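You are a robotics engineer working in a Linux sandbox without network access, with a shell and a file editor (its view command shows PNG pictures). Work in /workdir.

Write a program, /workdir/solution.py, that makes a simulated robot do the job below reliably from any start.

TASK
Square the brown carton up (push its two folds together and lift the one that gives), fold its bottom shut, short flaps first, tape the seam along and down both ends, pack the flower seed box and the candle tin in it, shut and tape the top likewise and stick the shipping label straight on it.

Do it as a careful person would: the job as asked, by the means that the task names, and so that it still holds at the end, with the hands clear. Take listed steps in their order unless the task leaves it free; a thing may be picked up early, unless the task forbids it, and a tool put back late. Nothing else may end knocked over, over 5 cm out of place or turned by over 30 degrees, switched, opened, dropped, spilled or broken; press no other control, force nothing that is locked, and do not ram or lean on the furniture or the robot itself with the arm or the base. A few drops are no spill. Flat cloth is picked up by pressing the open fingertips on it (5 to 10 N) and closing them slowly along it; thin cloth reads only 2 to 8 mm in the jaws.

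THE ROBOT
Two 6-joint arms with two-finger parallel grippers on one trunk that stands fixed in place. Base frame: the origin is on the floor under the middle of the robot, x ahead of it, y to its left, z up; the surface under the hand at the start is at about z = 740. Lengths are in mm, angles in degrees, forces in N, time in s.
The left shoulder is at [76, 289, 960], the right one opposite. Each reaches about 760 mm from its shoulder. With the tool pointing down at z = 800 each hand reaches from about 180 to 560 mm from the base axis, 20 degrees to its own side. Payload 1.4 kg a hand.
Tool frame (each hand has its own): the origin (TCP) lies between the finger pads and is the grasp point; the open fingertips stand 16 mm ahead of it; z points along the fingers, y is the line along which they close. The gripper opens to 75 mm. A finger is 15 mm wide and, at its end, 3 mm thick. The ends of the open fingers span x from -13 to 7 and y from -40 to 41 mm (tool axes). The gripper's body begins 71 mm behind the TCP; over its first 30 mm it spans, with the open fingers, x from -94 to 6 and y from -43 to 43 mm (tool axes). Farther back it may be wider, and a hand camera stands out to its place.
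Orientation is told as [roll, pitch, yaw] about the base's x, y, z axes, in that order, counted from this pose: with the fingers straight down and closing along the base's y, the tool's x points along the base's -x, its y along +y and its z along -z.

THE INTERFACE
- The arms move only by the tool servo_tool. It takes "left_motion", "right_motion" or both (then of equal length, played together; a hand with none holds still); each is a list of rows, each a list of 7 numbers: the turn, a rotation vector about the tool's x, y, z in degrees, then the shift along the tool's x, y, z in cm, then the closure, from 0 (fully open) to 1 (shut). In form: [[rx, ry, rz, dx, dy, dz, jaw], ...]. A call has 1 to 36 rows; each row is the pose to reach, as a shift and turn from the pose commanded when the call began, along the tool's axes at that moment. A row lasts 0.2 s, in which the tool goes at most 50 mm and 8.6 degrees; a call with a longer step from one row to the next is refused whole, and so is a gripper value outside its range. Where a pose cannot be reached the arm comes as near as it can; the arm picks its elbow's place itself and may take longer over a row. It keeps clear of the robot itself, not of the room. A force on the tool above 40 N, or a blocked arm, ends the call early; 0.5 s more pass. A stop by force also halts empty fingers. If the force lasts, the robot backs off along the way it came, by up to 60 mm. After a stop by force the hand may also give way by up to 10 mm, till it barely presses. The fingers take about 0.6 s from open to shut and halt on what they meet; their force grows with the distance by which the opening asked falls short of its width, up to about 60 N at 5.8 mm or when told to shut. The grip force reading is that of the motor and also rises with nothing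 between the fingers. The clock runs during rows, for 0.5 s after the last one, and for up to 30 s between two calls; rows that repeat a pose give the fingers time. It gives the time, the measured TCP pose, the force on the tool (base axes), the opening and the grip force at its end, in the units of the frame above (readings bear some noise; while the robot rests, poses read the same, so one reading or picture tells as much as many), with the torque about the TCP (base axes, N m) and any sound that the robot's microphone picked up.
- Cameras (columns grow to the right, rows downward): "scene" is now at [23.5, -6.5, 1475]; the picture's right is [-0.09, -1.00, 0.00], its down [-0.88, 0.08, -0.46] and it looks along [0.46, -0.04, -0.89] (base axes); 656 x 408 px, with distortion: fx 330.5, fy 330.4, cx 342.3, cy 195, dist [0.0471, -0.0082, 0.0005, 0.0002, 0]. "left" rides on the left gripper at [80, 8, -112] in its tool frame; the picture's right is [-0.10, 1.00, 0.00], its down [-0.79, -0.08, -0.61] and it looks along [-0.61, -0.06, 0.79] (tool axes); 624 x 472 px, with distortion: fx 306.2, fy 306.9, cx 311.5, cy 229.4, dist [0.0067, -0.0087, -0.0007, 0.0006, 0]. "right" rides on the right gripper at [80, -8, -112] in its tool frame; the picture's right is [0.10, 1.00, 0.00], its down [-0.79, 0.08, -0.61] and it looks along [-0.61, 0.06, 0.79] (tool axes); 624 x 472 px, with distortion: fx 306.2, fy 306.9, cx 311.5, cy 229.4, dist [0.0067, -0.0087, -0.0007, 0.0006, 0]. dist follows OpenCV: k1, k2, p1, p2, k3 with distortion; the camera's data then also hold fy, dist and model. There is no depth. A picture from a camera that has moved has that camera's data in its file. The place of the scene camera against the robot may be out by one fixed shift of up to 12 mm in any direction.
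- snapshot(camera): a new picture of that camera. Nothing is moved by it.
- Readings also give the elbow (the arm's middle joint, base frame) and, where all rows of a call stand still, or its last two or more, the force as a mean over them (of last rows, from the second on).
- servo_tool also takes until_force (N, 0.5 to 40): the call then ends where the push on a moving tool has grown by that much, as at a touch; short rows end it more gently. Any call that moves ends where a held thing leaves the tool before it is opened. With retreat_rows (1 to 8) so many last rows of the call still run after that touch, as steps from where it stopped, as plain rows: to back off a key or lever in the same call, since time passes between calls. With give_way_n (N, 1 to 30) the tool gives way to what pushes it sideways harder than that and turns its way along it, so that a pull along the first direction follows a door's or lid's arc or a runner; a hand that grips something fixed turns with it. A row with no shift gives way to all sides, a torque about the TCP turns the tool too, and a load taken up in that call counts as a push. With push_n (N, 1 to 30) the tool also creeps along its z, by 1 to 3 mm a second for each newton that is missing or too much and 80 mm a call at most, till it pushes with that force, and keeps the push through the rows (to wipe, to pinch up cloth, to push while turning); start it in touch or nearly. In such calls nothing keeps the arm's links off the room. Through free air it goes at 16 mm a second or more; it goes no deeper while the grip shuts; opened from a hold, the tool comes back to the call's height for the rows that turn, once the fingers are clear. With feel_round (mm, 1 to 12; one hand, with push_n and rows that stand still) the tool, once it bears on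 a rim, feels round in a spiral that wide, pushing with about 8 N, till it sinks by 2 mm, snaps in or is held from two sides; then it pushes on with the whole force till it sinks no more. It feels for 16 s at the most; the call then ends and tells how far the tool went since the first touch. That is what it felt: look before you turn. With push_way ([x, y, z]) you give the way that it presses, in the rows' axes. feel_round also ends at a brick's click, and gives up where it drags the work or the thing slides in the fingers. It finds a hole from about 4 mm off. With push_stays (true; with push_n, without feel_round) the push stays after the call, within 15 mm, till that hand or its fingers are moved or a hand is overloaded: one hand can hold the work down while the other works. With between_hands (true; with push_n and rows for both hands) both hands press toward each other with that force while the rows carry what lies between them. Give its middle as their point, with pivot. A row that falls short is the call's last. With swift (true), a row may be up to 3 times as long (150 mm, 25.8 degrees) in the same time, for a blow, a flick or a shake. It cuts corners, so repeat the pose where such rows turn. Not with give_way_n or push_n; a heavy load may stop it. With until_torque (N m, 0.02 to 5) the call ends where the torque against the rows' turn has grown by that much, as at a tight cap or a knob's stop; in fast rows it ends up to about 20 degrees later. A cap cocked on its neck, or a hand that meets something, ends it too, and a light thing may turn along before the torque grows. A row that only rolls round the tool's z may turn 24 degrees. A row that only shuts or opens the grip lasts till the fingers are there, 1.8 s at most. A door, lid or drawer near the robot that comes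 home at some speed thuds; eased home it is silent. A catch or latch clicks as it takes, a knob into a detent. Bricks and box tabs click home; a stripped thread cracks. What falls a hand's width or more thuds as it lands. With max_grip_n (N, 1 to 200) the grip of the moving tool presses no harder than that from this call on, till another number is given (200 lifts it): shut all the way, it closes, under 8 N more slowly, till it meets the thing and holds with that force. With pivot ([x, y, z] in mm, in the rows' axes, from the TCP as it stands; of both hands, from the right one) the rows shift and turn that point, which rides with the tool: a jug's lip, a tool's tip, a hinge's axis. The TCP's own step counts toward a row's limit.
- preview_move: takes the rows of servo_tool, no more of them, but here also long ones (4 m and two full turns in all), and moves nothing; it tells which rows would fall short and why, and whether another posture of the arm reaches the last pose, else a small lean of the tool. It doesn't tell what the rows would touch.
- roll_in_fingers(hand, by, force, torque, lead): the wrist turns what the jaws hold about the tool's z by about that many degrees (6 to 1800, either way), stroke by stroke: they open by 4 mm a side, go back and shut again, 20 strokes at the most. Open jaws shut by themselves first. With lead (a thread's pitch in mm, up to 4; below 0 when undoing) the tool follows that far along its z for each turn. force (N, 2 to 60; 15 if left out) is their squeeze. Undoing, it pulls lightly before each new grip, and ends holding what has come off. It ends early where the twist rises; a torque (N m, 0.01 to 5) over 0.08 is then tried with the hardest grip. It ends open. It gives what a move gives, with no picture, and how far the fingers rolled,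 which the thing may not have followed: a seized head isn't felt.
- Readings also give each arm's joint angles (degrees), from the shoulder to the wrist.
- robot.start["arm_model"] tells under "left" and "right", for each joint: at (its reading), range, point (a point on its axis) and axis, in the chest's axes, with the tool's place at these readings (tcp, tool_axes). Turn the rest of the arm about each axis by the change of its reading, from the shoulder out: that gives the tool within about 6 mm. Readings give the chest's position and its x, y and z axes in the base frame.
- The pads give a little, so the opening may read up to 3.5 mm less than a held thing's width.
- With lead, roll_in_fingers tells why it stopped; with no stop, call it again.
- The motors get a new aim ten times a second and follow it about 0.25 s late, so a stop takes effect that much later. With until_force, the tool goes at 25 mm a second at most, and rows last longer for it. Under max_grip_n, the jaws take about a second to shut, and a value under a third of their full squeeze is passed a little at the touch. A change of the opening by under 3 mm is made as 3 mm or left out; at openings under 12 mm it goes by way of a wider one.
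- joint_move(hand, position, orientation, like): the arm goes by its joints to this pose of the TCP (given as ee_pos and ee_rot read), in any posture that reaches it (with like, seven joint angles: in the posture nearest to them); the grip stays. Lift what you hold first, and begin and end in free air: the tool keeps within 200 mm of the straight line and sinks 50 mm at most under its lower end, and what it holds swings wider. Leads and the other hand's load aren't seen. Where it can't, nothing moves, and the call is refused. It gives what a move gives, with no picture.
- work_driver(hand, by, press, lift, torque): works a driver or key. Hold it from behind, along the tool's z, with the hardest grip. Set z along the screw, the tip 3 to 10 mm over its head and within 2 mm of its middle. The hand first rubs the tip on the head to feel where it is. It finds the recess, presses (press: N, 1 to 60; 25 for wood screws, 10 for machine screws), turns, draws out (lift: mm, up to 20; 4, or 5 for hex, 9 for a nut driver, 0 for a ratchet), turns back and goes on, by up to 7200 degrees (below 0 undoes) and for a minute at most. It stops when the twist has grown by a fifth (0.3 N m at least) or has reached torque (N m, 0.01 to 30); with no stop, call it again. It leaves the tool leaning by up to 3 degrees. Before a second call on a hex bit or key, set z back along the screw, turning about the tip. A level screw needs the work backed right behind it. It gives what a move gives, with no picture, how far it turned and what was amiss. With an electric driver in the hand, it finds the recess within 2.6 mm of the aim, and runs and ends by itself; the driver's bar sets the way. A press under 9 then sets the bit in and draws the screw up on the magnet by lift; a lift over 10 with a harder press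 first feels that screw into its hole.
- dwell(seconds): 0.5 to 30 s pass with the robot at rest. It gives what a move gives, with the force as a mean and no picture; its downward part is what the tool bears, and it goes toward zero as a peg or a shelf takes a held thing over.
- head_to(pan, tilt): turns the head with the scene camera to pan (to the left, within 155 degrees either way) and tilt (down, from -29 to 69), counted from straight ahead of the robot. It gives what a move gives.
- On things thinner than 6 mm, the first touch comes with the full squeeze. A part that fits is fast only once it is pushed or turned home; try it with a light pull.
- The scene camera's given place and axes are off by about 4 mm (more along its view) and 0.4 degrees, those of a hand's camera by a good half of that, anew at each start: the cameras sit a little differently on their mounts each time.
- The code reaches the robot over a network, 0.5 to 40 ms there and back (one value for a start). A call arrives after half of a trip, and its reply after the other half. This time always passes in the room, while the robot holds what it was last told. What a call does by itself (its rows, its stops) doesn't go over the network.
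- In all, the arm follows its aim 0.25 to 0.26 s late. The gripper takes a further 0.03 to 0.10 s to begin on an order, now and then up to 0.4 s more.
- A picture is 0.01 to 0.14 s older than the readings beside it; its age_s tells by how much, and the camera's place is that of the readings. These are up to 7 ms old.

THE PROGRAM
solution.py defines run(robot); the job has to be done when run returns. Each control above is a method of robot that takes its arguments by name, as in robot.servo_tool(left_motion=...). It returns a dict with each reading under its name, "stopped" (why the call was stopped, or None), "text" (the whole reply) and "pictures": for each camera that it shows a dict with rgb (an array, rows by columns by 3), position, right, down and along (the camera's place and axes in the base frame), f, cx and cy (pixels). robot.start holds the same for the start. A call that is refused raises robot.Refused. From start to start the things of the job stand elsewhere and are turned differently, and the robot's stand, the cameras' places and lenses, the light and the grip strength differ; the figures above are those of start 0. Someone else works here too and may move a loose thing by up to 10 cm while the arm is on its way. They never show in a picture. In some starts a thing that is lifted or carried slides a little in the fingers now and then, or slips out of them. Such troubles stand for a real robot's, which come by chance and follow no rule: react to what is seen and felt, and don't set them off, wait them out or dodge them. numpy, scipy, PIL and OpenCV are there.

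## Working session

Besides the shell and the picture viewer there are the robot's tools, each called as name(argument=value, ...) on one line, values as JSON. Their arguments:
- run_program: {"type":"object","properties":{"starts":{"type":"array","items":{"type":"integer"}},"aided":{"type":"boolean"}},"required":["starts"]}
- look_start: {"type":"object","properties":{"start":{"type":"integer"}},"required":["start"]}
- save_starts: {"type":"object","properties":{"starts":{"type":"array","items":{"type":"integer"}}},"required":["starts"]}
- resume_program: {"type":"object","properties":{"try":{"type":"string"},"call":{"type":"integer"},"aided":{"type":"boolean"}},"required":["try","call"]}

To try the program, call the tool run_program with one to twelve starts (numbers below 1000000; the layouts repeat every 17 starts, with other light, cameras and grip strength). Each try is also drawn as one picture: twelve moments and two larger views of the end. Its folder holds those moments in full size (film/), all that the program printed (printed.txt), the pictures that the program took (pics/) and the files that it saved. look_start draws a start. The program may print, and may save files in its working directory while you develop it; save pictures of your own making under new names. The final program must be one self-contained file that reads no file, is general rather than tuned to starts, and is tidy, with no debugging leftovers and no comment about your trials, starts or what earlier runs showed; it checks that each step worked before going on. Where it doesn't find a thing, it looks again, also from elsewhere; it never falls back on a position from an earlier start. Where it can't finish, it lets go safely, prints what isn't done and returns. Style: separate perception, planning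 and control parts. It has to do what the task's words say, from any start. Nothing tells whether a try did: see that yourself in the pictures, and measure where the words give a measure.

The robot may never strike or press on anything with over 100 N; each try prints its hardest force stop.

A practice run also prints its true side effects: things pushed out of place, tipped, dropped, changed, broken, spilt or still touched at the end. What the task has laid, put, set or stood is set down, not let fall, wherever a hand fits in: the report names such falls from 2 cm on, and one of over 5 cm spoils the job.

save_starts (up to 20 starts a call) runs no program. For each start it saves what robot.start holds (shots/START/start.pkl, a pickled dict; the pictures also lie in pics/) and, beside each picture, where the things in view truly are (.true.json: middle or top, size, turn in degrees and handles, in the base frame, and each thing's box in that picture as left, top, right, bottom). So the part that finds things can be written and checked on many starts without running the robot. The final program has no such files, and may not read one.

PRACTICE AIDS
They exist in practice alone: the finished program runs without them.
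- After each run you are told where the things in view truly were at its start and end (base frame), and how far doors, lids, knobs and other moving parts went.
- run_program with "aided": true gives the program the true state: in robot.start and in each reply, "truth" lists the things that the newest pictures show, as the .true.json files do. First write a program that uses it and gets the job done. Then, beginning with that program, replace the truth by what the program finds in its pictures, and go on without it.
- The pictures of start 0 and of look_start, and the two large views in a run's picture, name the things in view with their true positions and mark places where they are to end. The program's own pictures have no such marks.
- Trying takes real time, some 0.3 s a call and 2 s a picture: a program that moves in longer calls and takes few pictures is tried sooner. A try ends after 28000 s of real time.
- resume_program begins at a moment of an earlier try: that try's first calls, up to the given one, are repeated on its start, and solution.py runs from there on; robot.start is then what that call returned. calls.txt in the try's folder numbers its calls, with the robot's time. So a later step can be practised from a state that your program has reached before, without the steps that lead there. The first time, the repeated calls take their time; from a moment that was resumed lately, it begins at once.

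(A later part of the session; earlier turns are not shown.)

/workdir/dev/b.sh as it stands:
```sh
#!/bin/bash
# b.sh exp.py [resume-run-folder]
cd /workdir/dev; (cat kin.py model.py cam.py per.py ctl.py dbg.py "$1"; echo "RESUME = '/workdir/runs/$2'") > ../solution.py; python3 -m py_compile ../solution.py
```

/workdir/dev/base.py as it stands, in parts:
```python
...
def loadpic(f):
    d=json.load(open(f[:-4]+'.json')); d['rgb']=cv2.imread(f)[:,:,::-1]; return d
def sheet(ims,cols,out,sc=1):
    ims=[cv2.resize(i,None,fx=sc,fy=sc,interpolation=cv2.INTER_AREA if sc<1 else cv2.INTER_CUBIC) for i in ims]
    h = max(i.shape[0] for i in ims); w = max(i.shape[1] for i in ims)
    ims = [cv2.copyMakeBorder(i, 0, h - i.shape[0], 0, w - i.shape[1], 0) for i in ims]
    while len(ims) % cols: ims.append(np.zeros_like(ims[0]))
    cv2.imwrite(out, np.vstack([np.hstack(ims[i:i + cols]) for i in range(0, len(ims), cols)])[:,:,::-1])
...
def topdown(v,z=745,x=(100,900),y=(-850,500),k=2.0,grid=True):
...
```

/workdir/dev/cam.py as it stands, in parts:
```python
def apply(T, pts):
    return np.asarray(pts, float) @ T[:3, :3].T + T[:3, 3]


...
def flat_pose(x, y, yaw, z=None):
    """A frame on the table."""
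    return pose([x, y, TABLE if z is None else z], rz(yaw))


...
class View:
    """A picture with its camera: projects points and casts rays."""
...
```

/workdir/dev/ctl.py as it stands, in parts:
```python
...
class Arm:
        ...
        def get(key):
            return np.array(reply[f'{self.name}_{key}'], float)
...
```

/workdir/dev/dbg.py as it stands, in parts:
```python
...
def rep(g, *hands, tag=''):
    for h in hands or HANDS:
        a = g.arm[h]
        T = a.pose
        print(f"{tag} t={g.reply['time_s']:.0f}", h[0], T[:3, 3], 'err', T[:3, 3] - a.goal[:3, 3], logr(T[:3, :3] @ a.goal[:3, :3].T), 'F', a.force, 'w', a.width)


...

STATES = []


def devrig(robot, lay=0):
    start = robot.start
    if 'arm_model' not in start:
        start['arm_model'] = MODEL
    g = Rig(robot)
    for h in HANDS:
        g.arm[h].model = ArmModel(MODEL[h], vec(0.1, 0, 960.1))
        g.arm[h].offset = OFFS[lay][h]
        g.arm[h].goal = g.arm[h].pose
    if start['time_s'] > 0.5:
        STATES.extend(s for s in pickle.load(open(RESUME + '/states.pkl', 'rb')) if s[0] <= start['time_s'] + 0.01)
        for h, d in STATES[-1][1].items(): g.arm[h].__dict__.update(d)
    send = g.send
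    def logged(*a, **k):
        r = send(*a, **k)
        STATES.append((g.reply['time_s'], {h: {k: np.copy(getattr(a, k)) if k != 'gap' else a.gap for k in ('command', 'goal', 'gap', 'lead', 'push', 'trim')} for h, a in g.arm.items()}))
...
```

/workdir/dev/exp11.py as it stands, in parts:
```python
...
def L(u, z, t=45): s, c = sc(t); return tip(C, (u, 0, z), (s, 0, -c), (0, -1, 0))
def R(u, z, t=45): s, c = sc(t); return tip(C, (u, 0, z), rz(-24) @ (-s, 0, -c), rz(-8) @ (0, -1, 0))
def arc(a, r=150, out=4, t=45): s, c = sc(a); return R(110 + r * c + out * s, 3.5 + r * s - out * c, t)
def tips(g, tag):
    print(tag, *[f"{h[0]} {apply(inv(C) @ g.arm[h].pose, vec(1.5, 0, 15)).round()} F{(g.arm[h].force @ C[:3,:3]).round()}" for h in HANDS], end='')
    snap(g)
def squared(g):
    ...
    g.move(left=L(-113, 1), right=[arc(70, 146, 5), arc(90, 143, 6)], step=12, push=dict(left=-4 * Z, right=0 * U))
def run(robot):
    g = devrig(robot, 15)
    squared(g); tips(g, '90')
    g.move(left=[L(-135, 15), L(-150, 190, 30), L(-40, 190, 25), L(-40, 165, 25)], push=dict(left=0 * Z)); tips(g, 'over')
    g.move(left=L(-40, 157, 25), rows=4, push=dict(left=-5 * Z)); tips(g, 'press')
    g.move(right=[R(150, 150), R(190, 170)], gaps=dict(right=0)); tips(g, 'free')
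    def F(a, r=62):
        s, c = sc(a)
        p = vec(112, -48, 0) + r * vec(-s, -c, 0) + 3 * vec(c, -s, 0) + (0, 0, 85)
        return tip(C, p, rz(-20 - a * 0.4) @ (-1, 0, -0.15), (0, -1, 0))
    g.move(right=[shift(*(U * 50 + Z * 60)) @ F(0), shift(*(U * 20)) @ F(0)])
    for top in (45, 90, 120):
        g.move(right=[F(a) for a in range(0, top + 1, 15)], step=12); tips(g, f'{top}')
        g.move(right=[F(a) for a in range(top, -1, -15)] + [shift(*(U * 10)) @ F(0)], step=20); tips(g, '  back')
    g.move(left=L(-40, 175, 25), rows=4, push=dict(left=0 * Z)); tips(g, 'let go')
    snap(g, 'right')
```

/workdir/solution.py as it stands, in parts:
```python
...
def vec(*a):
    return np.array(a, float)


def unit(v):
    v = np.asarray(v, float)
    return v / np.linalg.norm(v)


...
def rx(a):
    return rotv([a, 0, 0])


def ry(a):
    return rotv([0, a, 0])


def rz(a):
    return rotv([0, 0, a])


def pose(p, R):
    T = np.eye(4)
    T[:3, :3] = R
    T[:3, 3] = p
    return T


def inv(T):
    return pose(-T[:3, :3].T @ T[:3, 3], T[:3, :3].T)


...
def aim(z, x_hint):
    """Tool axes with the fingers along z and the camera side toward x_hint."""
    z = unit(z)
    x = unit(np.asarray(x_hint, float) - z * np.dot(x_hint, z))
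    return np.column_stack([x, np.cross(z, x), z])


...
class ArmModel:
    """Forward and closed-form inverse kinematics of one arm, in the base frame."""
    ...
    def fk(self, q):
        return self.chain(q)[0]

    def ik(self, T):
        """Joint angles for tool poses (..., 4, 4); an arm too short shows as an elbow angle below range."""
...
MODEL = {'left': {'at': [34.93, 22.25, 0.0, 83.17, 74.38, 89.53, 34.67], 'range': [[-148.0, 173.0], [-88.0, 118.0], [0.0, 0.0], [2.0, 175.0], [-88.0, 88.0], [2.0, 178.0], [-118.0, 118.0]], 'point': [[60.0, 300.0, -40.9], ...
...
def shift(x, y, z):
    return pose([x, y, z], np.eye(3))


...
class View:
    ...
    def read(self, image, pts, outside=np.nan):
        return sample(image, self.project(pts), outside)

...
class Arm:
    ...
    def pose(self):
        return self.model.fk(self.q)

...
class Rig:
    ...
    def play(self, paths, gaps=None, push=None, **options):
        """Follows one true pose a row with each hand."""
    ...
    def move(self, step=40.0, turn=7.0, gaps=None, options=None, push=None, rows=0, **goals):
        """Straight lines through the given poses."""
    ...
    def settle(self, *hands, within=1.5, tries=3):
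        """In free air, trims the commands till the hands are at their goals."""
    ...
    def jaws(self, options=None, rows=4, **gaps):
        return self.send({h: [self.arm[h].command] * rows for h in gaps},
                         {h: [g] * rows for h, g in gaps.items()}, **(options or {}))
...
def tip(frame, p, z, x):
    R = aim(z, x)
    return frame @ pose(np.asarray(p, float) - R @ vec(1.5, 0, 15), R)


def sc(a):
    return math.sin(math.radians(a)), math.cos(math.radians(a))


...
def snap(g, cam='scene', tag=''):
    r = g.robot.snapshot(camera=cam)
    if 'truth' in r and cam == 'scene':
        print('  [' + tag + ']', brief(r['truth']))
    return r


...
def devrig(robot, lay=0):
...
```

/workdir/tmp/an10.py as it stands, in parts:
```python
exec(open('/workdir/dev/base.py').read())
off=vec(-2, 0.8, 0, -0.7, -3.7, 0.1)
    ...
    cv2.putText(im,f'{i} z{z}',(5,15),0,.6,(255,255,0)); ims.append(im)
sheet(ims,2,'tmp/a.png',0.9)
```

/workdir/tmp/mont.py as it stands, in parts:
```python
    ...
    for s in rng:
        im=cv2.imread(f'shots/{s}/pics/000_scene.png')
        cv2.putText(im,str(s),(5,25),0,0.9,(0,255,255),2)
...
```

run_program(starts=[15], aided=true)

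```text
start 15: the program ran to its end; ended at 43 s after 34 calls; force stops 0; side effects: none; picture: runs/020_start15/film.png
truly, at the start (base frame, mm): brown carton middle [369.0, -47.0, 742.0], turned -66.0 degrees; flower seed box middle [374.0, 279.0, 760.0], turned -20.0 degrees; brown carton inside top [329.0, -65.0, 818.0], turned -66.0 degrees; candle tin middle [447.0, 159.0, 761.0], turned -176.0 degrees; shipping label middle [537.0, 191.0, 815.0], turned -100.0 degrees; brown carton left bottom flap middle [277.0, -50.0, 748.0], turned to 0.0 degrees (shut 90.0, open 0.0); brown carton front bottom flap middle [288.0, -84.0, 742.0], turned to 0.0 degrees (shut 90.0, open 0.0); brown carton left wall middle [355.0, -15.0, 748.0], turned to 2.0 degrees (shut 90.0, open 0.0); brown carton left top flap middle [432.0, 20.0, 748.0], turned to 0.0 degrees (shut 90.0, open 0.0); brown carton back bottom flap middle [350.0, -220.0, 751.0], turned to 0.0 degrees (shut 90.0, open 0.0); brown carton front top flap middle [450.0, -10.0, 742.0], turned to 0.0 degrees (shut 90.0, open 0.0); brown carton back wall middle [431.0, -183.0, 751.0], turned to 178.0 degrees (shut 90.0, open 0.0); brown carton back top flap middle [512.0, -147.0, 751.0], turned to 0.0 degrees (shut 90.0, open 0.0); spare tape roll middle [385.0, 405.0, 764.0], turned -90.0 degrees; label feeder middle [563.0, 186.0, 777.0], turned -100.0 degrees; spare printer roll middle [605.0, 375.0, 780.0], turned -90.0 degrees
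truly, at the end (base frame, mm): brown carton middle [445.0, -10.0, 747.0], turned -135.0 degrees; flower seed box middle [374.0, 279.0, 760.0], turned -20.0 degrees; brown carton inside top [411.0, 19.0, 824.0], turned -135.0 degrees; candle tin middle [455.0, 170.0, 761.0], turned -177.0 degrees; shipping label middle [537.0, 191.0, 815.0], turned -100.0 degrees; brown carton right top flap middle [379.0, -198.0, 771.0], turned to -0.0 degrees (shut 90.0, open 0.0); brown carton right wall middle [319.0, -138.0, 771.0], turned to 25.7 degrees (shut 90.0, open 0.0); brown carton back top flap middle [411.0, -171.0, 809.0], turned to 0.7 degrees (shut 90.0, open 0.0); brown carton back wall middle [348.0, -108.0, 809.0], turned to 154.3 degrees (shut 90.0, open 0.0); brown carton back bottom flap middle [285.0, -46.0, 809.0], turned to 0.7 degrees (shut 90.0, open 0.0); brown carton right bottom flap middle [258.0, -78.0, 771.0], turned to -0.1 degrees (shut 90.0, open 0.0); brown carton left bottom flap middle [414.0, 79.0, 785.0], turned to 0.3 degrees (shut 90.0, open 0.0); brown carton left wall middle [474.0, 19.0, 785.0], turned to 25.7 degrees (shut 90.0, open 0.0); brown carton front bottom flap middle [382.0, 52.0, 747.0], turned to 0.0 degrees (shut 90.0, open 0.0); brown carton left top flap middle [535.0, -40.0, 785.0], turned to 0.4 degrees (shut 90.0, open 0.0); brown carton front top flap middle [508.0, -73.0, 747.0], turned to 0.2 degrees (shut 90.0, open 0.0)
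truly, parts that move: brown carton left bottom flap turns from 90 (shut) to 0 (open) degrees: 0 at the start, 0 to 0.3 on the way, 0.3 at the end; brown carton front bottom flap turns from 90 (shut) to 0 (open) degrees: 0 at the start, 0 to 0.1 on the way, 0 at the end; brown carton left wall turns from 90 (shut) to 0 (open) degrees: 2 at the start, 2 to 134.1 on the way, 25.7 at the end; brown carton left top flap turns from 90 (shut) to 0 (open) degrees: 0 at the start, 0 to 2.9 on the way, 0.4 at the end; brown carton back bottom flap turns from 90 (shut) to 0 (open) degrees: 0 at the start, 0 to 2.3 on the way, 0.7 at the end; brown carton front top flap turns from 90 (shut) to 0 (open) degrees: 0 at the start, 0 to 1 on the way, 0.2 at the end; brown carton back wall turns from 90 (shut) to 0 (open) degrees: 178 at the start, 45.9 to 178 on the way, 154.3 at the end; brown carton back top flap turns from 90 (shut) to 0 (open) degrees: 0 at the start, -0.2 to 0.7 on the way, 0.7 at the end
90 l [-113.    4.    1.] F[-3.  1.  8.] r [120.   2. 147.] F[2. 1. 1.]  [] Lw=91 carton [369, -49, 743] y-67 t1;
over l [-52.   1. 161.] F[-1.  1.  1.] r [121.   2. 146.] F[1. 1. 1.]  [] LT=2 Lw=134 carton [376, -73, 822] y-65 t47;
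press l [-63.  -2. 139.] F[-4.  0.  2.] r [121.   2. 146.] F[ 3. -0.  2.]  [] LT=3 Lw=131 carton [375, -70, 818] y-66 t44;
free l [-61.  -1. 136.] F[-0.  0. -0.] r [191.  -1. 169.] F[-2. -1.  0.]  [] Lw=60 carton [377, -76, 810] y-70 t39;
UNREACHABLE right [-17.2  55.   89.8 104.6  28.8 -74.5]
UNREACHABLE right [-12.2  59.7  97.4  87.6  24.1 -69.4]
45 l [-80.   7. 123.] F[-2.  2. -1.] r [ 70. -98.  86.] F[ 2. -1.  3.]  [] Lw=13 carton [359, -76, 820] y-89 t25;
UNREACHABLE right [-12.2  59.7  97.4  87.6  24.1 -69.4]
  back l [-65.  -2. 129.] F[-2. -0.  0.] r [ 125. -112.   86.] F[-1.  0.  1.]  [] Lw=23 carton [358, -68, 744] y-89 t1;
UNREACHABLE right [   4.9   51.2  158.  -104.5   39.1   65.3]
90 l [-65.  -2. 129.] F[-1.  0. -0.] r [ 41. -76.  46.] F[1. 1. 2.]  [] Lw=16 carton [432, -57, 761] y-128 t10;
UNREACHABLE right [   4.9   51.2  158.  -104.5   39.1   65.3]
  back l [-65.  -2. 129.] F[-1.  1. -1.] r [ 125. -110.   86.] F[-0. -1.  1.]  [] Lw=26 carton [422, -50, 743] y-120 t1;
UNREACHABLE right [  11.    51.3  158.7 -109.4   56.8   63.3]
120 l [-65.  -2. 129.] F[-1.  0.  0.] r [ 46. -57.  19.] F[ 0. -1.  1.]  [] Lw=7 carton [446, -10, 748] y-135 t3;
UNREACHABLE right [  11.    51.3  158.7 -109.4   56.8   63.3]
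  back l [-65.  -2. 129.] F[-0. -1. -1.] r [ 125. -109.   85.] F[-1.  0.  1.]  [] Lw=26 carton [445, -10, 747] y-135 t3;
let go l [-40.   2. 175.] F[-2.  0. -0.] r [ 125. -108.   84.] F[ 0. -2.  1.]  [] Lw=26 carton [445, -10, 747] y-135 t3;
```

```bash
cd /workdir; python3 - <<'E'
s=open('dev/exp11.py').read()
s=s[:s.index("def run(robot)")]+'''def F(a, r=66):
    s, c = sc(a)
    p = vec(50, -51, 155) + r * vec(0, -c, -s) + 4 * vec(0, -s, c)
    e = 60 - a * 0.25
    return tip(C, p, (-0.2, sc(e)[1], -sc(e)[0]), (1, 0, 0))
def S(a, r=64):
    s, c = sc(a)
    p = vec(112, -48, 70) + r * vec(-s, -c, 0) + 4 * vec(c, -s, 0)
    z = rz(-30 - a * 0.45) @ vec(-1, 0, -0.45)
    return tip(C, p, z, np.cross(z, Z) * -1)
def run(robot):
    g = devrig(robot, 15)
    squared(g)
    g.move(right=arc(90, 141, 6), rows=3, push=dict(right=-4 * Z)); tips(g, '90')
    g.move(left=L(-113, 2), push=dict(left=0 * Z)); g.move(left=L(-150, 3), step=8); tips(g, 'off')
    g.move(left=[L(-165, 190, 30), L(-40, 190, 25), L(-40, 165, 25)]); tips(g, 'over')
    g.move(left=L(-40, 157, 25), rows=4, push=dict(left=-6 * Z)); tips(g, 'press')
    g.move(right=[R(125, 160), R(170, 190)], gaps=dict(right=0), push=dict(right=0 * Z)); tips(g, 'free')
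    g.move(right=shift(0, 0, 30) @ F(0))
    for top in (45, 90, 120):
        g.move(right=[F(a) for a in range(0, top + 1, 15)], step=12); tips(g, f'{top}')
        g.move(right=[F(a) for a in range(top, -1, -15)] + [shift(0, 0, 10) @ F(0)], step=20); tips(g, '  back')
    g.robot.dwell(seconds=10); tips(g, 'later')
    snap(g, 'right')
'''
open('dev/exp11.py','w').write(s)
E
dev/b.sh exp11.py; python3 - <<'E'
exec(open('/workdir/solution.py').read())
m=ArmModel(MODEL['right'],vec(0.1,0,960.1))
for a in (0,45,90,120): print(a,m.ik(F(a)),m.ik(S(a)))
E
```

```text
0 [ 43.6 -25.3 146.4  27.1  88.6 -73.4] [-13.4  37.6 124.3  34.9  25.4 -18.5]
45 [ 45.  -19.5 163.5  -6.4  92.5 -74.6] [ -4.9  28.2 158.7 -45.5  31.6  43.1]
90 [ 42.9   5.5 167.6 -46.4  93.5 -78.8] [ 11.7  38.8 166.8 -87.6  60.9  75.5]
120 [ 41.2  17.  165.1 -62.7  93.3 -81.7] [ 20.3  39.9 164.9 -90.3  80.8  85.8]
```

run_program(starts=[15], aided=true)

```text
start 15: the program ran to its end; ended at 56 s after 37 calls; force stops 0; side effects: none; picture: runs/021_start15/film.png
truly, at the start (base frame, mm): brown carton middle [369.0, -47.0, 742.0], turned -66.0 degrees; flower seed box middle [374.0, 279.0, 760.0], turned -20.0 degrees; brown carton inside top [329.0, -65.0, 818.0], turned -66.0 degrees; candle tin middle [447.0, 159.0, 761.0], turned -176.0 degrees; shipping label middle [537.0, 191.0, 815.0], turned -100.0 degrees; brown carton left bottom flap middle [277.0, -50.0, 748.0], turned to 0.0 degrees (shut 90.0, open 0.0); brown carton front bottom flap middle [288.0, -84.0, 742.0], turned to 0.0 degrees (shut 90.0, open 0.0); brown carton left wall middle [355.0, -15.0, 748.0], turned to 2.0 degrees (shut 90.0, open 0.0); brown carton left top flap middle [432.0, 20.0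, 748.0], turned to 0.0 degrees (shut 90.0, open 0.0); brown carton back bottom flap middle [350.0, -220.0, 751.0], turned to 0.0 degrees (shut 90.0, open 0.0); brown carton front top flap middle [450.0, -10.0, 742.0], turned to 0.0 degrees (shut 90.0, open 0.0); brown carton back wall middle [431.0, -183.0, 751.0], turned to 178.0 degrees (shut 90.0, open 0.0); brown carton back top flap middle [512.0, -147.0, 751.0], turned to 0.0 degrees (shut 90.0, open 0.0); spare tape roll middle [385.0, 405.0, 764.0], turned -90.0 degrees; label feeder middle [563.0, 186.0, 777.0], turned -100.0 degrees; spare printer roll middle [605.0, 375.0, 780.0], turned -90.0 degrees
truly, at the end (base frame, mm): brown carton middle [372.0, 35.0, 742.0], turned -56.0 degrees; flower seed box middle [374.0, 279.0, 760.0], turned -20.0 degrees; brown carton inside top [335.0, 10.0, 819.0], turned -56.0 degrees; candle tin middle [457.0, 184.0, 761.0], turned 166.0 degrees; shipping label middle [537.0, 191.0, 815.0], turned -100.0 degrees; brown carton back wall middle [430.0, -51.0, 854.0], turned to 133.7 degrees (shut 90.0, open 0.0); brown carton back bottom flap middle [356.0, -100.0, 848.0], turned to 8.7 degrees (shut 90.0, open 0.0); brown carton left wall middle [339.0, 85.0, 799.0], turned to 46.3 degrees (shut 90.0, open 0.0); brown carton left bottom flap middle [268.0, 37.0, 799.0], turned to -0.0 degrees (shut 90.0, open 0.0); brown carton front bottom flap middle [298.0, -14.0, 742.0], turned to 0.0 degrees (shut 90.0, open 0.0); brown carton back top flap middle [504.0, -2.0, 854.0], turned to 0.0 degrees (shut 90.0, open 0.0); brown carton left top flap middle [410.0, 132.0, 799.0], turned to 0.0 degrees (shut 90.0, open 0.0); brown carton right bottom flap middle [393.0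, -149.0, 795.0], turned to -3.8 degrees (shut 90.0, open 0.0); brown carton front top flap middle [446.0, 84.0, 743.0], turned to 1.3 degrees (shut 90.0, open 0.0); label feeder middle [563.0, 186.0, 777.0], turned -100.0 degrees; spare tape roll middle [385.0, 405.0, 764.0], turned -90.0 degrees
truly, parts that move: brown carton left bottom flap turns from 90 (shut) to 0 (open) degrees: 0 at the start, 0 to 0 on the way, -0 at the end; brown carton front bottom flap turns from 90 (shut) to 0 (open) degrees: 0 at the start, 0 to 0 on the way, 0 at the end; brown carton left wall turns from 90 (shut) to 0 (open) degrees: 2 at the start, 2 to 91.5 on the way, 46.3 at the end; brown carton left top flap turns from 90 (shut) to 0 (open) degrees: 0 at the start, 0 to 0 on the way, 0 at the end; brown carton back bottom flap turns from 90 (shut) to 0 (open) degrees: 0 at the start, 0 to 36.3 on the way, 8.7 at the end; brown carton front top flap turns from 90 (shut) to 0 (open) degrees: 0 at the start, 0 to 1.8 on the way, 1.3 at the end; brown carton back wall turns from 90 (shut) to 0 (open) degrees: 178 at the start, 88.6 to 178 on the way, 133.7 at the end; brown carton back top flap turns from 90 (shut) to 0 (open) degrees: 0 at the start, 0 to 0 on the way, 0 at the end
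90 l [-113.    3.    1.] F[-2.  0.  6.] r [119.   3. 146.] F[2. 0. 6.]  [] Lw=91 carton [369, -49, 743] y-67 t1;
off l [-152.   -1.    3.] F[ 0. -0. -2.] r [119.   3. 146.] F[2. 1. 5.]  [] Lw=91 carton [369, -49, 742] y-67 t0;
over l [-41.  -0. 163.] F[ 0. -1.  1.] r [119.   3. 146.] F[0. 1. 5.]  [] Lw=91 carton [369, -49, 742] y-67 t0;
press l [-44.  -0. 156.] F[-1.  1. 11.] r [119.   3. 146.] F[3. 1. 6.]  [] Lw=91 carton [369, -49, 742] y-67 t0;
free l [-40.   0. 156.] F[ 0. -1.  6.] r [168.  -1. 190.] F[-1. -2. -1.]  [] Lw=89 carton [369, -49, 742] y-67 t0;
45 l [-37.   4. 156.] F[0. 1. 4.] r [ 54. -98. 115.] F[ 1. -3.  6.]  [] BB=36 Lw=86 carton [373, -44, 742] y-65 t0;
  back l [-37.   4. 156.] F[0. 0. 5.] r [  50. -117.  170.] F[ 0.  0. -1.]  [] BB=15 Lw=86 carton [373, -44, 742] y-65 t0;
90 l [-36.   7. 155.] F[-0.  2.  6.] r [ 57. -68.  74.] F[ 2. -3.  1.]  [] BB=17 Lw=83 carton [377, -34, 742] y-61 t0;
  back l [-36.   7. 155.] F[0. 1. 4.] r [  48. -117.  170.] F[-0. -1. -1.]  [] BB=13 Lw=83 carton [376, -34, 742] y-61 t0;
120 l [-53.   4. 138.] F[1. 0. 1.] r [ 52. -28.  85.] F[-0. -1. -2.]  [] BB=8 FT=2 Lw=58 RB=-2 carton [372, 35, 744] y-56 t2;
  back l [-56.   3. 135.] F[0. 1. 1.] r [  50. -116.  170.] F[-0.  0. -1.]  [] BB=9 Lw=46 RB=-4 carton [372, 35, 742] y-56 t0;
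later l [-56.   3. 135.] F[0. 1. 1.] r [  50. -116.  170.] F[-0.  0. -1.]  [] BB=9 Lw=46 RB=-4 carton [372, 35, 742] y-56 t0;
```

```bash
cd /workdir; cat runs/021_start15/calls.txt | head -16 | tr '\n' ';'; python3 - <<'E'
s=open('dev/exp11.py').read()
s=s[:s.index("def F(a")]+'''def state(g):
    r = g.robot.snapshot(camera='scene')['truth']
    c = [t for t in r if t['name'] == 'brown carton'][0]
    a = [t['now'] if 'back' not in t['name'] else 180 - t['now'] for t in r if t['name'].endswith('wall')][0]
    return a, flat_pose(*c['centre'][:2], c['yaw'])
def run(robot):
    g = devrig(robot, 15)
    g.move(right=[arc(100, 143, 5)], step=8, push=dict(right=-2 * Z)); tips(g, '100')
    g.move(right=[arc(a, 145, 4) for a in (110, 120, 130)], step=8, push=dict(right=0 * Z)); tips(g, '130')
    g.move(right=[arc(a, 165, 10) for a in (120, 105, 90, 75)] + [R(200, 200)], step=10); tips(g, 'free')
    for top in (145, 155):
        a0, K = state(g)
        if a0 < 68: break
        def on(a, dz): s, c = sc(a); return tip(K, (50 + 150 * c, 0, 7 + 150 * s + dz), (-0.3, 0.2, -1), (0, -1, 0))
        g.move(right=[on(a0, 40), on(a0, 8)], gaps=dict(right=0))
        g.move(right=on(a0, 0), rows=3, push=dict(right=-2 * Z))
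        g.move(right=[on(a, 0) for a in np.linspace(a0, 100, 4)[1:]], step=8); tips(g, '100')
        g.move(right=[on(a, 0) for a in np.linspace(100, top, 6)[1:]], step=8, push=dict(right=0 * Z)); tips(g, str(top))
        g.move(right=[on(a, 3 + (top - a) / 2) for a in np.linspace(top, 80, 6)[1:]], step=10); tips(g, 'free')
    robot.dwell(seconds=20); tips(g, 'later')
'''
open('dev/exp12.py','w').write(s)
E
dev/b.sh exp12.py 021_start15
```

```text
1 1.3 s head_to;2 4.2 s servo_tool;3 5.0 s servo_tool;4 6.5 s servo_tool;5 8.3 s servo_tool;6 9.7 s servo_tool;7 10.9 s servo_tool;8 12.4 s servo_tool;9 14.2 s servo_tool;10 16.9 s servo_tool;11 18.1 s servo_tool;12 18.1 s snapshot;13 18.8 s servo_tool;14 20.4 s servo_tool;15 20.4 s snapshot;16 23.0 s servo_tool;
```

resume_program(try="021_start15", call=15, aided=true)

```text
start 15: the program ran to its end; ended at 51 s after 9 calls; force stops 0; side effects: none; picture: runs/022_start15/film.png
truly, at the start (base frame, mm): brown carton middle [369.0, -47.0, 742.0], turned -66.0 degrees; flower seed box middle [374.0, 279.0, 760.0], turned -20.0 degrees; brown carton inside top [329.0, -65.0, 818.0], turned -66.0 degrees; candle tin middle [447.0, 159.0, 761.0], turned -176.0 degrees; shipping label middle [537.0, 191.0, 815.0], turned -100.0 degrees; brown carton left bottom flap middle [277.0, -50.0, 748.0], turned to 0.0 degrees (shut 90.0, open 0.0); brown carton front bottom flap middle [288.0, -84.0, 742.0], turned to 0.0 degrees (shut 90.0, open 0.0); brown carton left wall middle [355.0, -15.0, 748.0], turned to 2.0 degrees (shut 90.0, open 0.0); brown carton left top flap middle [432.0, 20.0, 748.0], turned to 0.0 degrees (shut 90.0, open 0.0); brown carton back bottom flap middle [350.0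, -220.0, 751.0], turned to 0.0 degrees (shut 90.0, open 0.0); brown carton front top flap middle [450.0, -10.0, 742.0], turned to 0.0 degrees (shut 90.0, open 0.0); brown carton back wall middle [431.0, -183.0, 751.0], turned to 178.0 degrees (shut 90.0, open 0.0); brown carton back top flap middle [512.0, -147.0, 751.0], turned to 0.0 degrees (shut 90.0, open 0.0); spare tape roll middle [385.0, 405.0, 764.0], turned -90.0 degrees; label feeder middle [563.0, 186.0, 777.0], turned -100.0 degrees; spare printer roll middle [605.0, 375.0, 780.0], turned -90.0 degrees
truly, at the end (base frame, mm): brown carton middle [349.0, -15.0, 742.0], turned -69.0 degrees; flower seed box middle [374.0, 279.0, 760.0], turned -20.0 degrees; brown carton inside top [308.0, -31.0, 818.0], turned -69.0 degrees; candle tin middle [447.0, 159.0, 761.0], turned -176.0 degrees; shipping label middle [537.0, 191.0, 815.0], turned -100.0 degrees; brown carton left wall middle [320.0, 62.0, 813.0], turned to 66.9 degrees (shut 90.0, open 0.0); brown carton left bottom flap middle [241.0, 32.0, 813.0], turned to 0.0 degrees (shut 90.0, open 0.0); brown carton left top flap middle [400.0, 91.0, 813.0], turned to 1.2 degrees (shut 90.0, open 0.0); brown carton front bottom flap middle [266.0, -47.0, 742.0], turned to 0.2 degrees (shut 90.0, open 0.0); brown carton front top flap middle [432.0, 16.0, 742.0], turned to 0.0 degrees (shut 90.0, open 0.0); brown carton right wall middle [399.0, -147.0, 812.0], turned to 66.9 degrees (shut 90.0, open 0.0); brown carton right top flap middle [479.0, -117.0, 812.0], turned to -0.0 degrees (shut 90.0, open 0.0); brown carton back wall middle [370.0, -70.0, 883.0], turned to 113.1 degrees (shut 90.0, open 0.0); brown carton right bottom flap middle [320.0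, -177.0, 812.0], turned to -0.0 degrees (shut 90.0, open 0.0); brown carton back top flap middle [453.0, -39.0, 884.0], turned to -0.2 degrees (shut 90.0, open 0.0); brown carton back bottom flap middle [287.0, -102.0, 883.0], turned to 0.0 degrees (shut 90.0, open 0.0)
truly, parts that move: brown carton left bottom flap turns from 90 (shut) to 0 (open) degrees: 0 at the start, 0 to 0 on the way, 0 at the end; brown carton front bottom flap turns from 90 (shut) to 0 (open) degrees: 0 at the start, 0 to 0.2 on the way, 0.2 at the end; brown carton left wall turns from 90 (shut) to 0 (open) degrees: 2 at the start, 2 to 127.4 on the way, 66.9 at the end; brown carton left top flap turns from 90 (shut) to 0 (open) degrees: 0 at the start, 0 to 3.3 on the way, 1.2 at the end; brown carton back bottom flap turns from 90 (shut) to 0 (open) degrees: 0 at the start, 0 to 0 on the way, 0 at the end; brown carton front top flap turns from 90 (shut) to 0 (open) degrees: 0 at the start, 0 to 0 on the way, 0 at the end; brown carton back wall turns from 90 (shut) to 0 (open) degrees: 178 at the start, 52.6 to 178 on the way, 113.1 at the end; brown carton back top flap turns from 90 (shut) to 0 (open) degrees: 0 at the start, -0.2 to 0 on the way, -0.2 at the end
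100 l [-152.   -1.    3.] F[ 0.  0. -1.] r [ 94.   4. 145.] F[2. 2. 2.]  [] Lw=100 carton [369, -49, 742] y-67 t0;
130 l [-154.   -3.    2.] F[-1.  1. -2.] r [ 23.   1. 119.] F[2. 1. 3.]  [] LT=3 Lw=127 carton [366, -45, 742] y-67 t0;
free l [-154.   -3.    2.] F[-0. -0. -0.] r [200.  -0. 200.] F[-0. -1. -1.]  [] Lw=67 carton [349, -15, 742] y-69 t0;
later l [-154.   -3.    2.] F[-0. -0. -0.] r [200.  -0. 200.] F[-0. -1. -1.]  [] Lw=67 carton [349, -15, 742] y-69 t0;
```

```bash
cd /workdir
cat > tmp/lay.py <<'E'
exec(open('/workdir/dev/base.py').read())
GUN={0:(359,-524,16),1:(519,-593,9),3:(496,-627,3),5:(596,-655,2),6:(506,-524,10),9:(550,-579,6),10:(450,-557,13),14:(601,-635,1),15:(460,-531,-11)}
ims=[];LAY={}
k=3.6
def px(p): return np.stack([(480-p[...,1])/k,(900-p[...,0])/k],-1).round().astype(np.int32)
def rect(im,x,y,yaw,a,b,c,dx=0):
    P=apply(flat_pose(x,y,yaw),[(dx+s*a/2,t*b/2,0) for s,t in ((1,1),(1,-1),(-1,-1),(-1,1))]); cv2.polylines(im,[px(P)],True,c,1)
for s in range(17):
    T={}
    for f in glob.glob(f'shots/{s}/pics/*.true.json')+glob.glob(f'runs/*_start{s}/pics/000*.true.json'):
        d=json.load(open(f))
        for t in (d if isinstance(d,list) else d.get('things',[])):
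            if 'now' not in t and 'centre' in t: T[(t['name'],)+tuple(np.round(t['centre'][:2]))]=t
    LAY[s]=list(T.values())
    v=View(loadpic(f'shots/{s}/pics/000_scene.png'))
    im=(topdown(v,742,(100,900),(-800,480),k,False)*0.6+60).astype(np.uint8)
    for t in T.values():
        n=t['name'];x,y=t['centre'][:2]
        if n=='brown carton': rect(im,x,y,t['yaw'],374,254,(255,255,0),75); print(s,'carton',x,y,t['yaw'],end='; ')
        elif 'label' in n and 'ship' in n: continue
        else:
            rect(im,x,y,t['yaw'],t['size'][0],t['size'][1],(0,255,255) if n in('candle tin','flower seed box') else (255,0,0))
            if n in('candle tin','flower seed box','label feeder','leaflet'): print(n.split()[-1],int(x),int(y),end='; ')
    print()
    if s in GUN: rect(im,*GUN[s],307,125,(255,0,255))
    for y in (300,-300): cv2.circle(im,tuple(map(int,px(vec(110,y)))),3,(255,255,255),-1)
    cv2.putText(im,str(s),(3,15),0,.55,(255,255,255),2); ims.append(im)
pickle.dump(LAY,open('tmp/lay.pkl','wb'))
sheet(ims,4,'tmp/a.png')
E
python3 tmp/lay.py
```

```text
0 carton 381.0 -168.0 -89.0; box 248 -14; tin 320 88; feeder 546 132; 
1 carton 474.0 -265.0 -75.0; box 502 -58; tin 560 66; 
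2 carton 465.0 -229.0 -93.0; box 363 52; tin 465 140; feeder 641 48; leaflet 770 -277; 
3 carton 471.0 -235.0 -85.0; box 350 -44; tin 468 21; feeder 603 -19; 
4 carton 399.0 -160.0 -95.0; box 315 69; tin 388 217; feeder 589 77; 
5 carton 475.0 -182.0 -65.0; box 421 6; tin 580 129; 
box 256 -60; tin 313 134; feeder 454 143; 
7 carton 439.0 -166.0 -104.0; box 393 54; tin 365 161; feeder 646 63; 
8 carton 419.0 -165.0 -86.0; box 402 94; tin 396 254; feeder 598 129; leaflet 736 -281; 
box 461 -54; tin 391 61; feeder 619 53; 
10 carton 335.0 -187.0 -99.0; box 255 47; tin 417 144; feeder 550 122; 
11 carton 413.0 -253.0 -72.0; box 419 -30; tin 368 119; feeder 552 136; 
12 carton 445.0 -132.0 -78.0; box 276 130; tin 300 231; feeder 619 72; 
13 carton 389.0 -217.0 -100.0; box 335 -7; tin 301 100; feeder 561 18; leaflet 674 -318; 
box 502 65; tin 425 -84; feeder 683 17; 
15 carton 369.0 -47.0 -66.0; box 374 279; tin 447 159; feeder 563 186; 
16 carton 395.0 -209.0 -89.0; box 259 -55; tin 320 46; feeder 564 34; 
```

View /workdir/tmp/a.png

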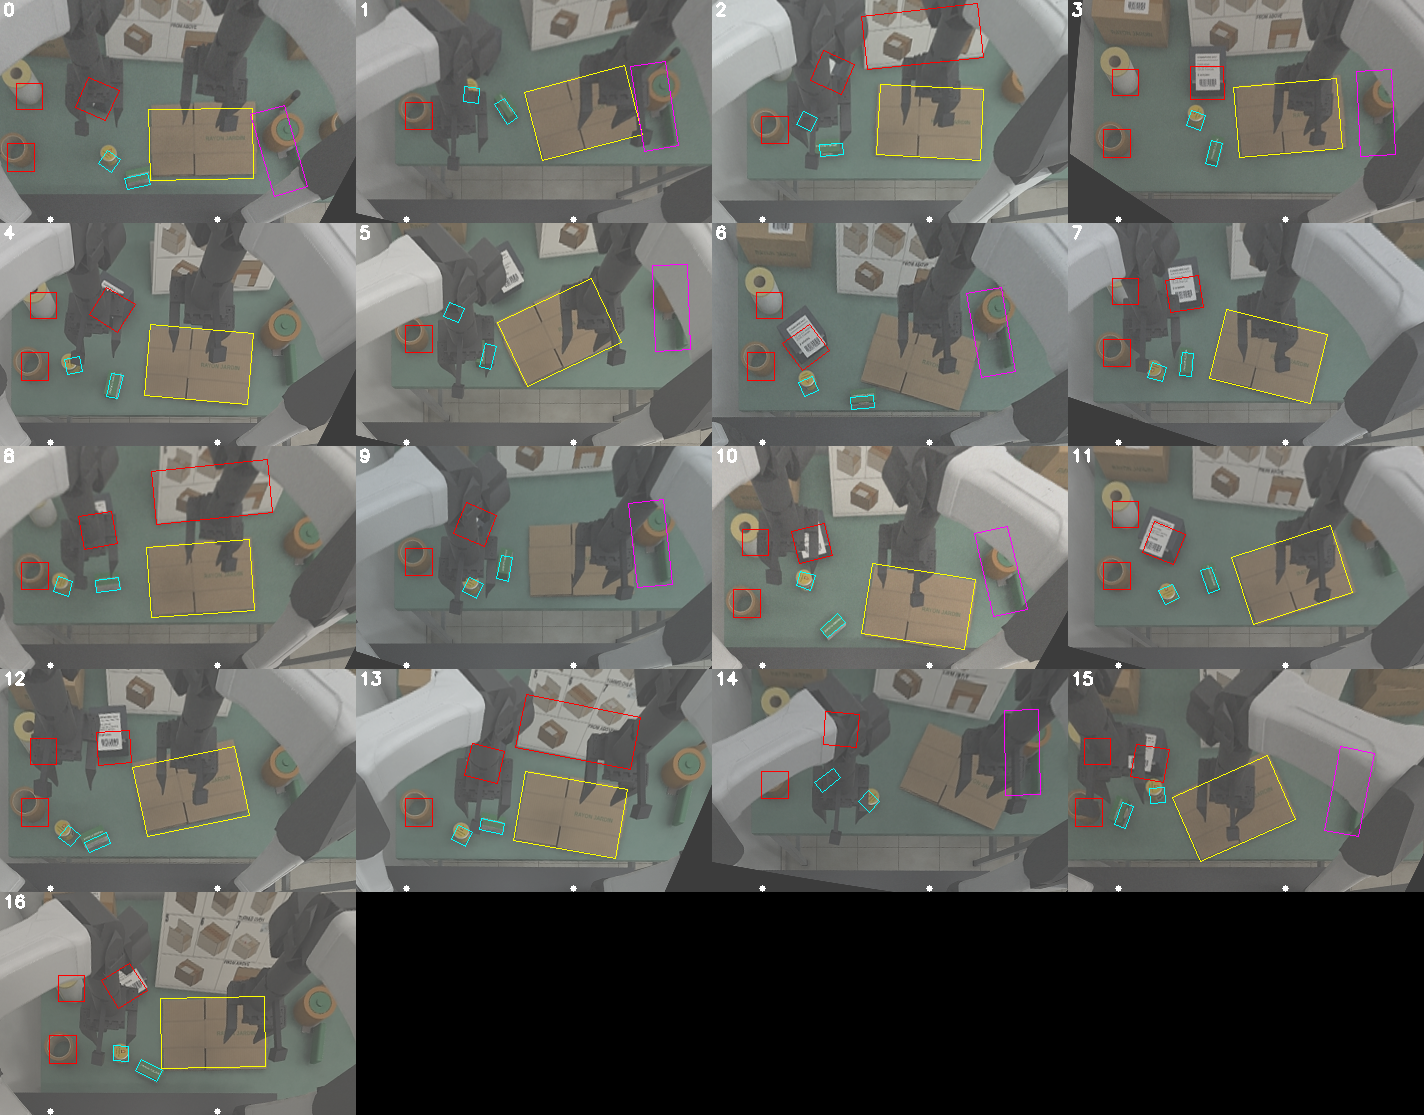

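```bash
cd /workdir
python3 - <<'E'
s=open('/workdir/dev/dbg.py').read()
s=s.replace("STATES = []\n",'''STATES = []


def look(h, target, d, az, el, roll=0):
    s, c = sc(el); sa, ca = sc(az)
    along = -vec(c * ca, c * sa, s)
    right = vec(sa, -ca, 0)
    Rc = np.column_stack([right, np.cross(along, right), along]) @ rz(roll)
    m = 1 if h == 'right' else -1
    Uu, _, Vt = np.linalg.svd(np.column_stack([unit([0.1 * m, 1, 0]), unit([-0.79, 0.08 * m, -0.61]), unit([-0.61, 0.06 * m, 0.79])]))
    return pose(np.asarray(target) - d * along, Rc) @ inv(pose([80, -8 * m, -112], Uu @ Vt))


def joints(g, h, T):
    a = g.arm[h]
    q0, q1 = a.model.ik(a.goal), a.model.ik(T)
    return list(a.model.fk(np.linspace(q0, q1, int(np.abs(q1 - q0).max() / 5) + 2)[1:]))
''')
open('/workdir/dev/dbg.py','w').write(s)
E
cat > dev/exp13.py <<'E'
SHOW = {'green tape gun'}
Z = vec(0, 0, 1)
G0 = flat_pose(460, -531, -11)
s_, c_ = sc(35)
GRIP = pose([-52, -16.5, 22], aim((s_, 0, -c_), (-1, 0, 0)))
ROLLER = vec(141, -51, 28)
def gun(p, beta, head=0):
    R = rz(head) @ ry(beta) @ rx(90)
    return pose(np.asarray(p, float) - R @ ROLLER, R) @ GRIP
def run(robot):
    g = devrig(robot, 15)
    robot.head_to(pan=-25, tilt=55)
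    T = G0 @ GRIP
    g.move(right=[shift(0, 0, 150) @ T, shift(0, 0, 45) @ T], gaps=dict(right=45), left=P(300, 250, 950)); g.settle('right')
    g.move(right=T, step=15); g.settle('right'); rep(g, 'right'); snap(g, 'right')
    g.jaws(right=0, rows=6); rep(g, 'right'); print(g.right.grip); snap(g); snap(g, 'right')
    g.move(right=shift(0, 0, 100) @ T, step=15); rep(g, 'right'); print(g.right.torque); snap(g); snap(g, 'right')
    g.move(right=gun((500, -200, 900), 55), step=25, turn=5); rep(g, 'right'); print(g.right.torque); snap(g); snap(g, 'right')
    for T in VIEWS:
        g.play(dict(left=joints(g, 'left', T))); snap(g, 'left')
VIEWS = [look('left', (480, -200, 930), 260, 105, 5, 180), look('left', (500, -200, 915), 210, 110, 0, 180)]
E
dev/b.sh exp13.py; python3 - <<'E'
exec(open('/workdir/solution.py').read())
m=ArmModel(MODEL['right'],vec(0.1,0,960.1));l=ArmModel(MODEL['left'],vec(0.1,0,960.1))
print(m.ik(G0@GRIP))
for p,b in (((500,-200,900),55),((500,-200,764),55),((380,-200,764),55),((380,-200,764),90),((380,-200,764),120)): print(m.ik(gun(p,b)))
for T in VIEWS: print(l.ik(T),T[:3,3])
for r in range(0,360,45): print(r,l.ik(look('left', (500, -200, 915), 230, 110, 10, r)))
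E
```

```text
[-38.2  33.4 120.6  -6.   74.8 -22.8]
[ -9.7   6.6 103.3  48.5  30.3  74.1]
[ -9.7  17.6 123.3  17.5  30.3  74.1]
[-15.3  -4.2 147.5  24.5  28.7  63.4]
[-8.9 28.3 99.9 64.3 36.  74.7]
[ -6.7  72.9  34.1 110.5  38.7  80.8]
[  37.5   81.2   87.2 -117.4   59.2 -151.8] [448.7 -82.8 945.4]
[  41.8   97.6   55.1 -103.9   68.  -156.1] [ 475.4 -132.1  919.8]
0 [ 41.2  47.3  57.1  37.1  71.  -16.4]
45 [ 51.   35.1  89.4   0.3 100.3 -44.6]
90 [ 55.4  43.  109.  -53.4 113.3 -87. ]
135 [  50.4   65.7  103.6  -96.1   96.9 -129.7]
180 [  39.5   81.1   83.1 -105.6   63.3 -159. ]
225 [ 30.9  85.1  61.6 -93.1  29.1 171.8]
270 [28.7 68.  51.8  7.1 13.2 65.7]
315 [32.5 75.4 11.2 65.7 39.5  7.4]
```

```bash
cd /workdir; sed -i "s/^VIEWS = .*/VIEWS = [look('left', (490, -200, 860), 250, 105, 18, 0), look('left', (520, -200, 870), 210, 100, 15, 0)]/" dev/exp13.py; dev/b.sh exp13.py; python3 - <<'E'
exec(open('/workdir/solution.py').read())
l=ArmModel(MODEL['left'],vec(0.1,0,960.1))
for T in VIEWS: print(l.ik(T),T[:3,3],apply(T,(80,8,-112)),apply(T,(-94,0,-72)))
E
```

```text
[ 40.9  52.3  52.6  45.6  71.5 -23.5] [461.9 -95.5 890.1] [428.5  29.7 937.3] [ 480.5 -128.5 1002.3]
[ 39.6  78.2   5.3  66.4  66.8 -28.4] [ 507.6 -130.1  884. ] [484.8  -0.2 924.4] [ 522.2 -158.7  998. ]
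```

run_program(starts=[15], aided=true)

```text
start 15: the program ran to its end; ended at 23 s after 20 calls; force stops 0; side effects: wo gun is still touched; picture: runs/023_start15/film.png
truly, at the start (base frame, mm): brown carton middle [369.0, -47.0, 742.0], turned -66.0 degrees; flower seed box middle [374.0, 279.0, 760.0], turned -20.0 degrees; brown carton inside top [329.0, -65.0, 818.0], turned -66.0 degrees; candle tin middle [447.0, 159.0, 761.0], turned -176.0 degrees; shipping label middle [537.0, 191.0, 815.0], turned -100.0 degrees; brown carton left bottom flap middle [277.0, -50.0, 748.0], turned to 0.0 degrees (shut 90.0, open 0.0); brown carton front bottom flap middle [288.0, -84.0, 742.0], turned to 0.0 degrees (shut 90.0, open 0.0); brown carton left wall middle [355.0, -15.0, 748.0], turned to 2.0 degrees (shut 90.0, open 0.0); brown carton left top flap middle [432.0, 20.0, 748.0], turned to 0.0 degrees (shut 90.0, open 0.0); brown carton back bottom flap middle [350.0, -220.0, 751.0], turned to 0.0 degrees (shut 90.0, open 0.0); brown carton front top flap middle [450.0, -10.0, 742.0], turned to 0.0 degrees (shut 90.0, open 0.0); brown carton back wall middle [431.0, -183.0, 751.0], turned to 178.0 degrees (shut 90.0, open 0.0); brown carton back top flap middle [512.0, -147.0, 751.0], turned to 0.0 degrees (shut 90.0, open 0.0); spare tape roll middle [385.0, 405.0, 764.0], turned -90.0 degrees; label feeder middle [563.0, 186.0, 777.0], turned -100.0 degrees; spare printer roll middle [605.0, 375.0, 780.0], turned -90.0 degrees
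truly, at the end (base frame, mm): brown carton inside top [329.0, -65.0, 818.0], turned -66.0 degrees; candle tin middle [447.0, 159.0, 761.0], turned -176.0 degrees; shipping label middle [537.0, 191.0, 815.0], turned -100.0 degrees; green tape gun middle [451.0, -203.0, 1024.0], turned -8.0 degrees; brown carton back top flap middle [512.0, -147.0, 751.0], turned to 0.0 degrees (shut 90.0, open 0.0); brown carton back wall middle [431.0, -183.0, 751.0], turned to 178.0 degrees (shut 90.0, open 0.0); brown carton front top flap middle [450.0, -10.0, 742.0], turned to 0.0 degrees (shut 90.0, open 0.0); brown carton left top flap middle [432.0, 20.0, 748.0], turned to 0.0 degrees (shut 90.0, open 0.0); brown carton back bottom flap middle [350.0, -220.0, 751.0], turned to 0.0 degrees (shut 90.0, open 0.0); brown carton left wall middle [355.0, -15.0, 748.0], turned to 2.0 degrees (shut 90.0, open 0.0); brown carton front bottom flap middle [288.0, -84.0, 742.0], turned to 0.0 degrees (shut 90.0, open 0.0); leaflet middle [709.0, -204.0, 873.0], turned -88.0 degrees; brown carton left bottom flap middle [277.0, -50.0, 748.0], turned to 0.0 degrees (shut 90.0, open 0.0); label feeder middle [563.0, 186.0, 777.0], turned -100.0 degrees
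truly, parts that move: brown carton left bottom flap turns from 90 (shut) to 0 (open) degrees: 0 at the start, 0 to 0 on the way, 0 at the end; brown carton front bottom flap turns from 90 (shut) to 0 (open) degrees: 0 at the start, 0 to 0 on the way, 0 at the end; brown carton left wall turns from 90 (shut) to 0 (open) degrees: 2 at the start, 2 to 2 on the way, 2 at the end; brown carton left top flap turns from 90 (shut) to 0 (open) degrees: 0 at the start, 0 to 0 on the way, 0 at the end; brown carton back bottom flap turns from 90 (shut) to 0 (open) degrees: 0 at the start, 0 to 0 on the way, 0 at the end; brown carton front top flap turns from 90 (shut) to 0 (open) degrees: 0 at the start, 0 to 0 on the way, 0 at the end; brown carton back wall turns from 90 (shut) to 0 (open) degrees: 178 at the start, 178 to 178 on the way, 178 at the end; brown carton back top flap turns from 90 (shut) to 0 (open) degrees: 0 at the start, 0 to 0 on the way, 0 at the end
 t=8 r [ 406.  -538.2  761.8] err [ 0.2 -0.9 -0.2] [-0.2  0.3  0.1] F [-1.   0.7  0.8] w 44.9
 t=11 r [ 407.  -539.3  762.3] err [ 1.2 -2.   0.3] [-0.6  0.   0.1] F [-1.6  1.3 -0.9] w 21.8
55.2
  [] Lw=2 gun [461, -531, 769] y-12 t0;
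 t=13 r [ 387.9 -527.6  842.5] err [-17.9   9.6 -19.5] [ 2.1  5.1 -0.3] F [ 0.  -0.9 -4.5] w 21.8
[-0.   0.3 -0. ]
  [] Lw=2 gun [439, -518, 843] y-12 t5;
 t=17 r [ 415.8 -197.5 1054.1] err [ -1.8  -3.5 -23.7] [-2.9  5.2 -1.7] F [ 1.7 -0.8 -3.1] w 21.8
[-0.   0.2 -0. ]
  [] Lw=2 gun [448, -199, 1025] y-6 t87;
```

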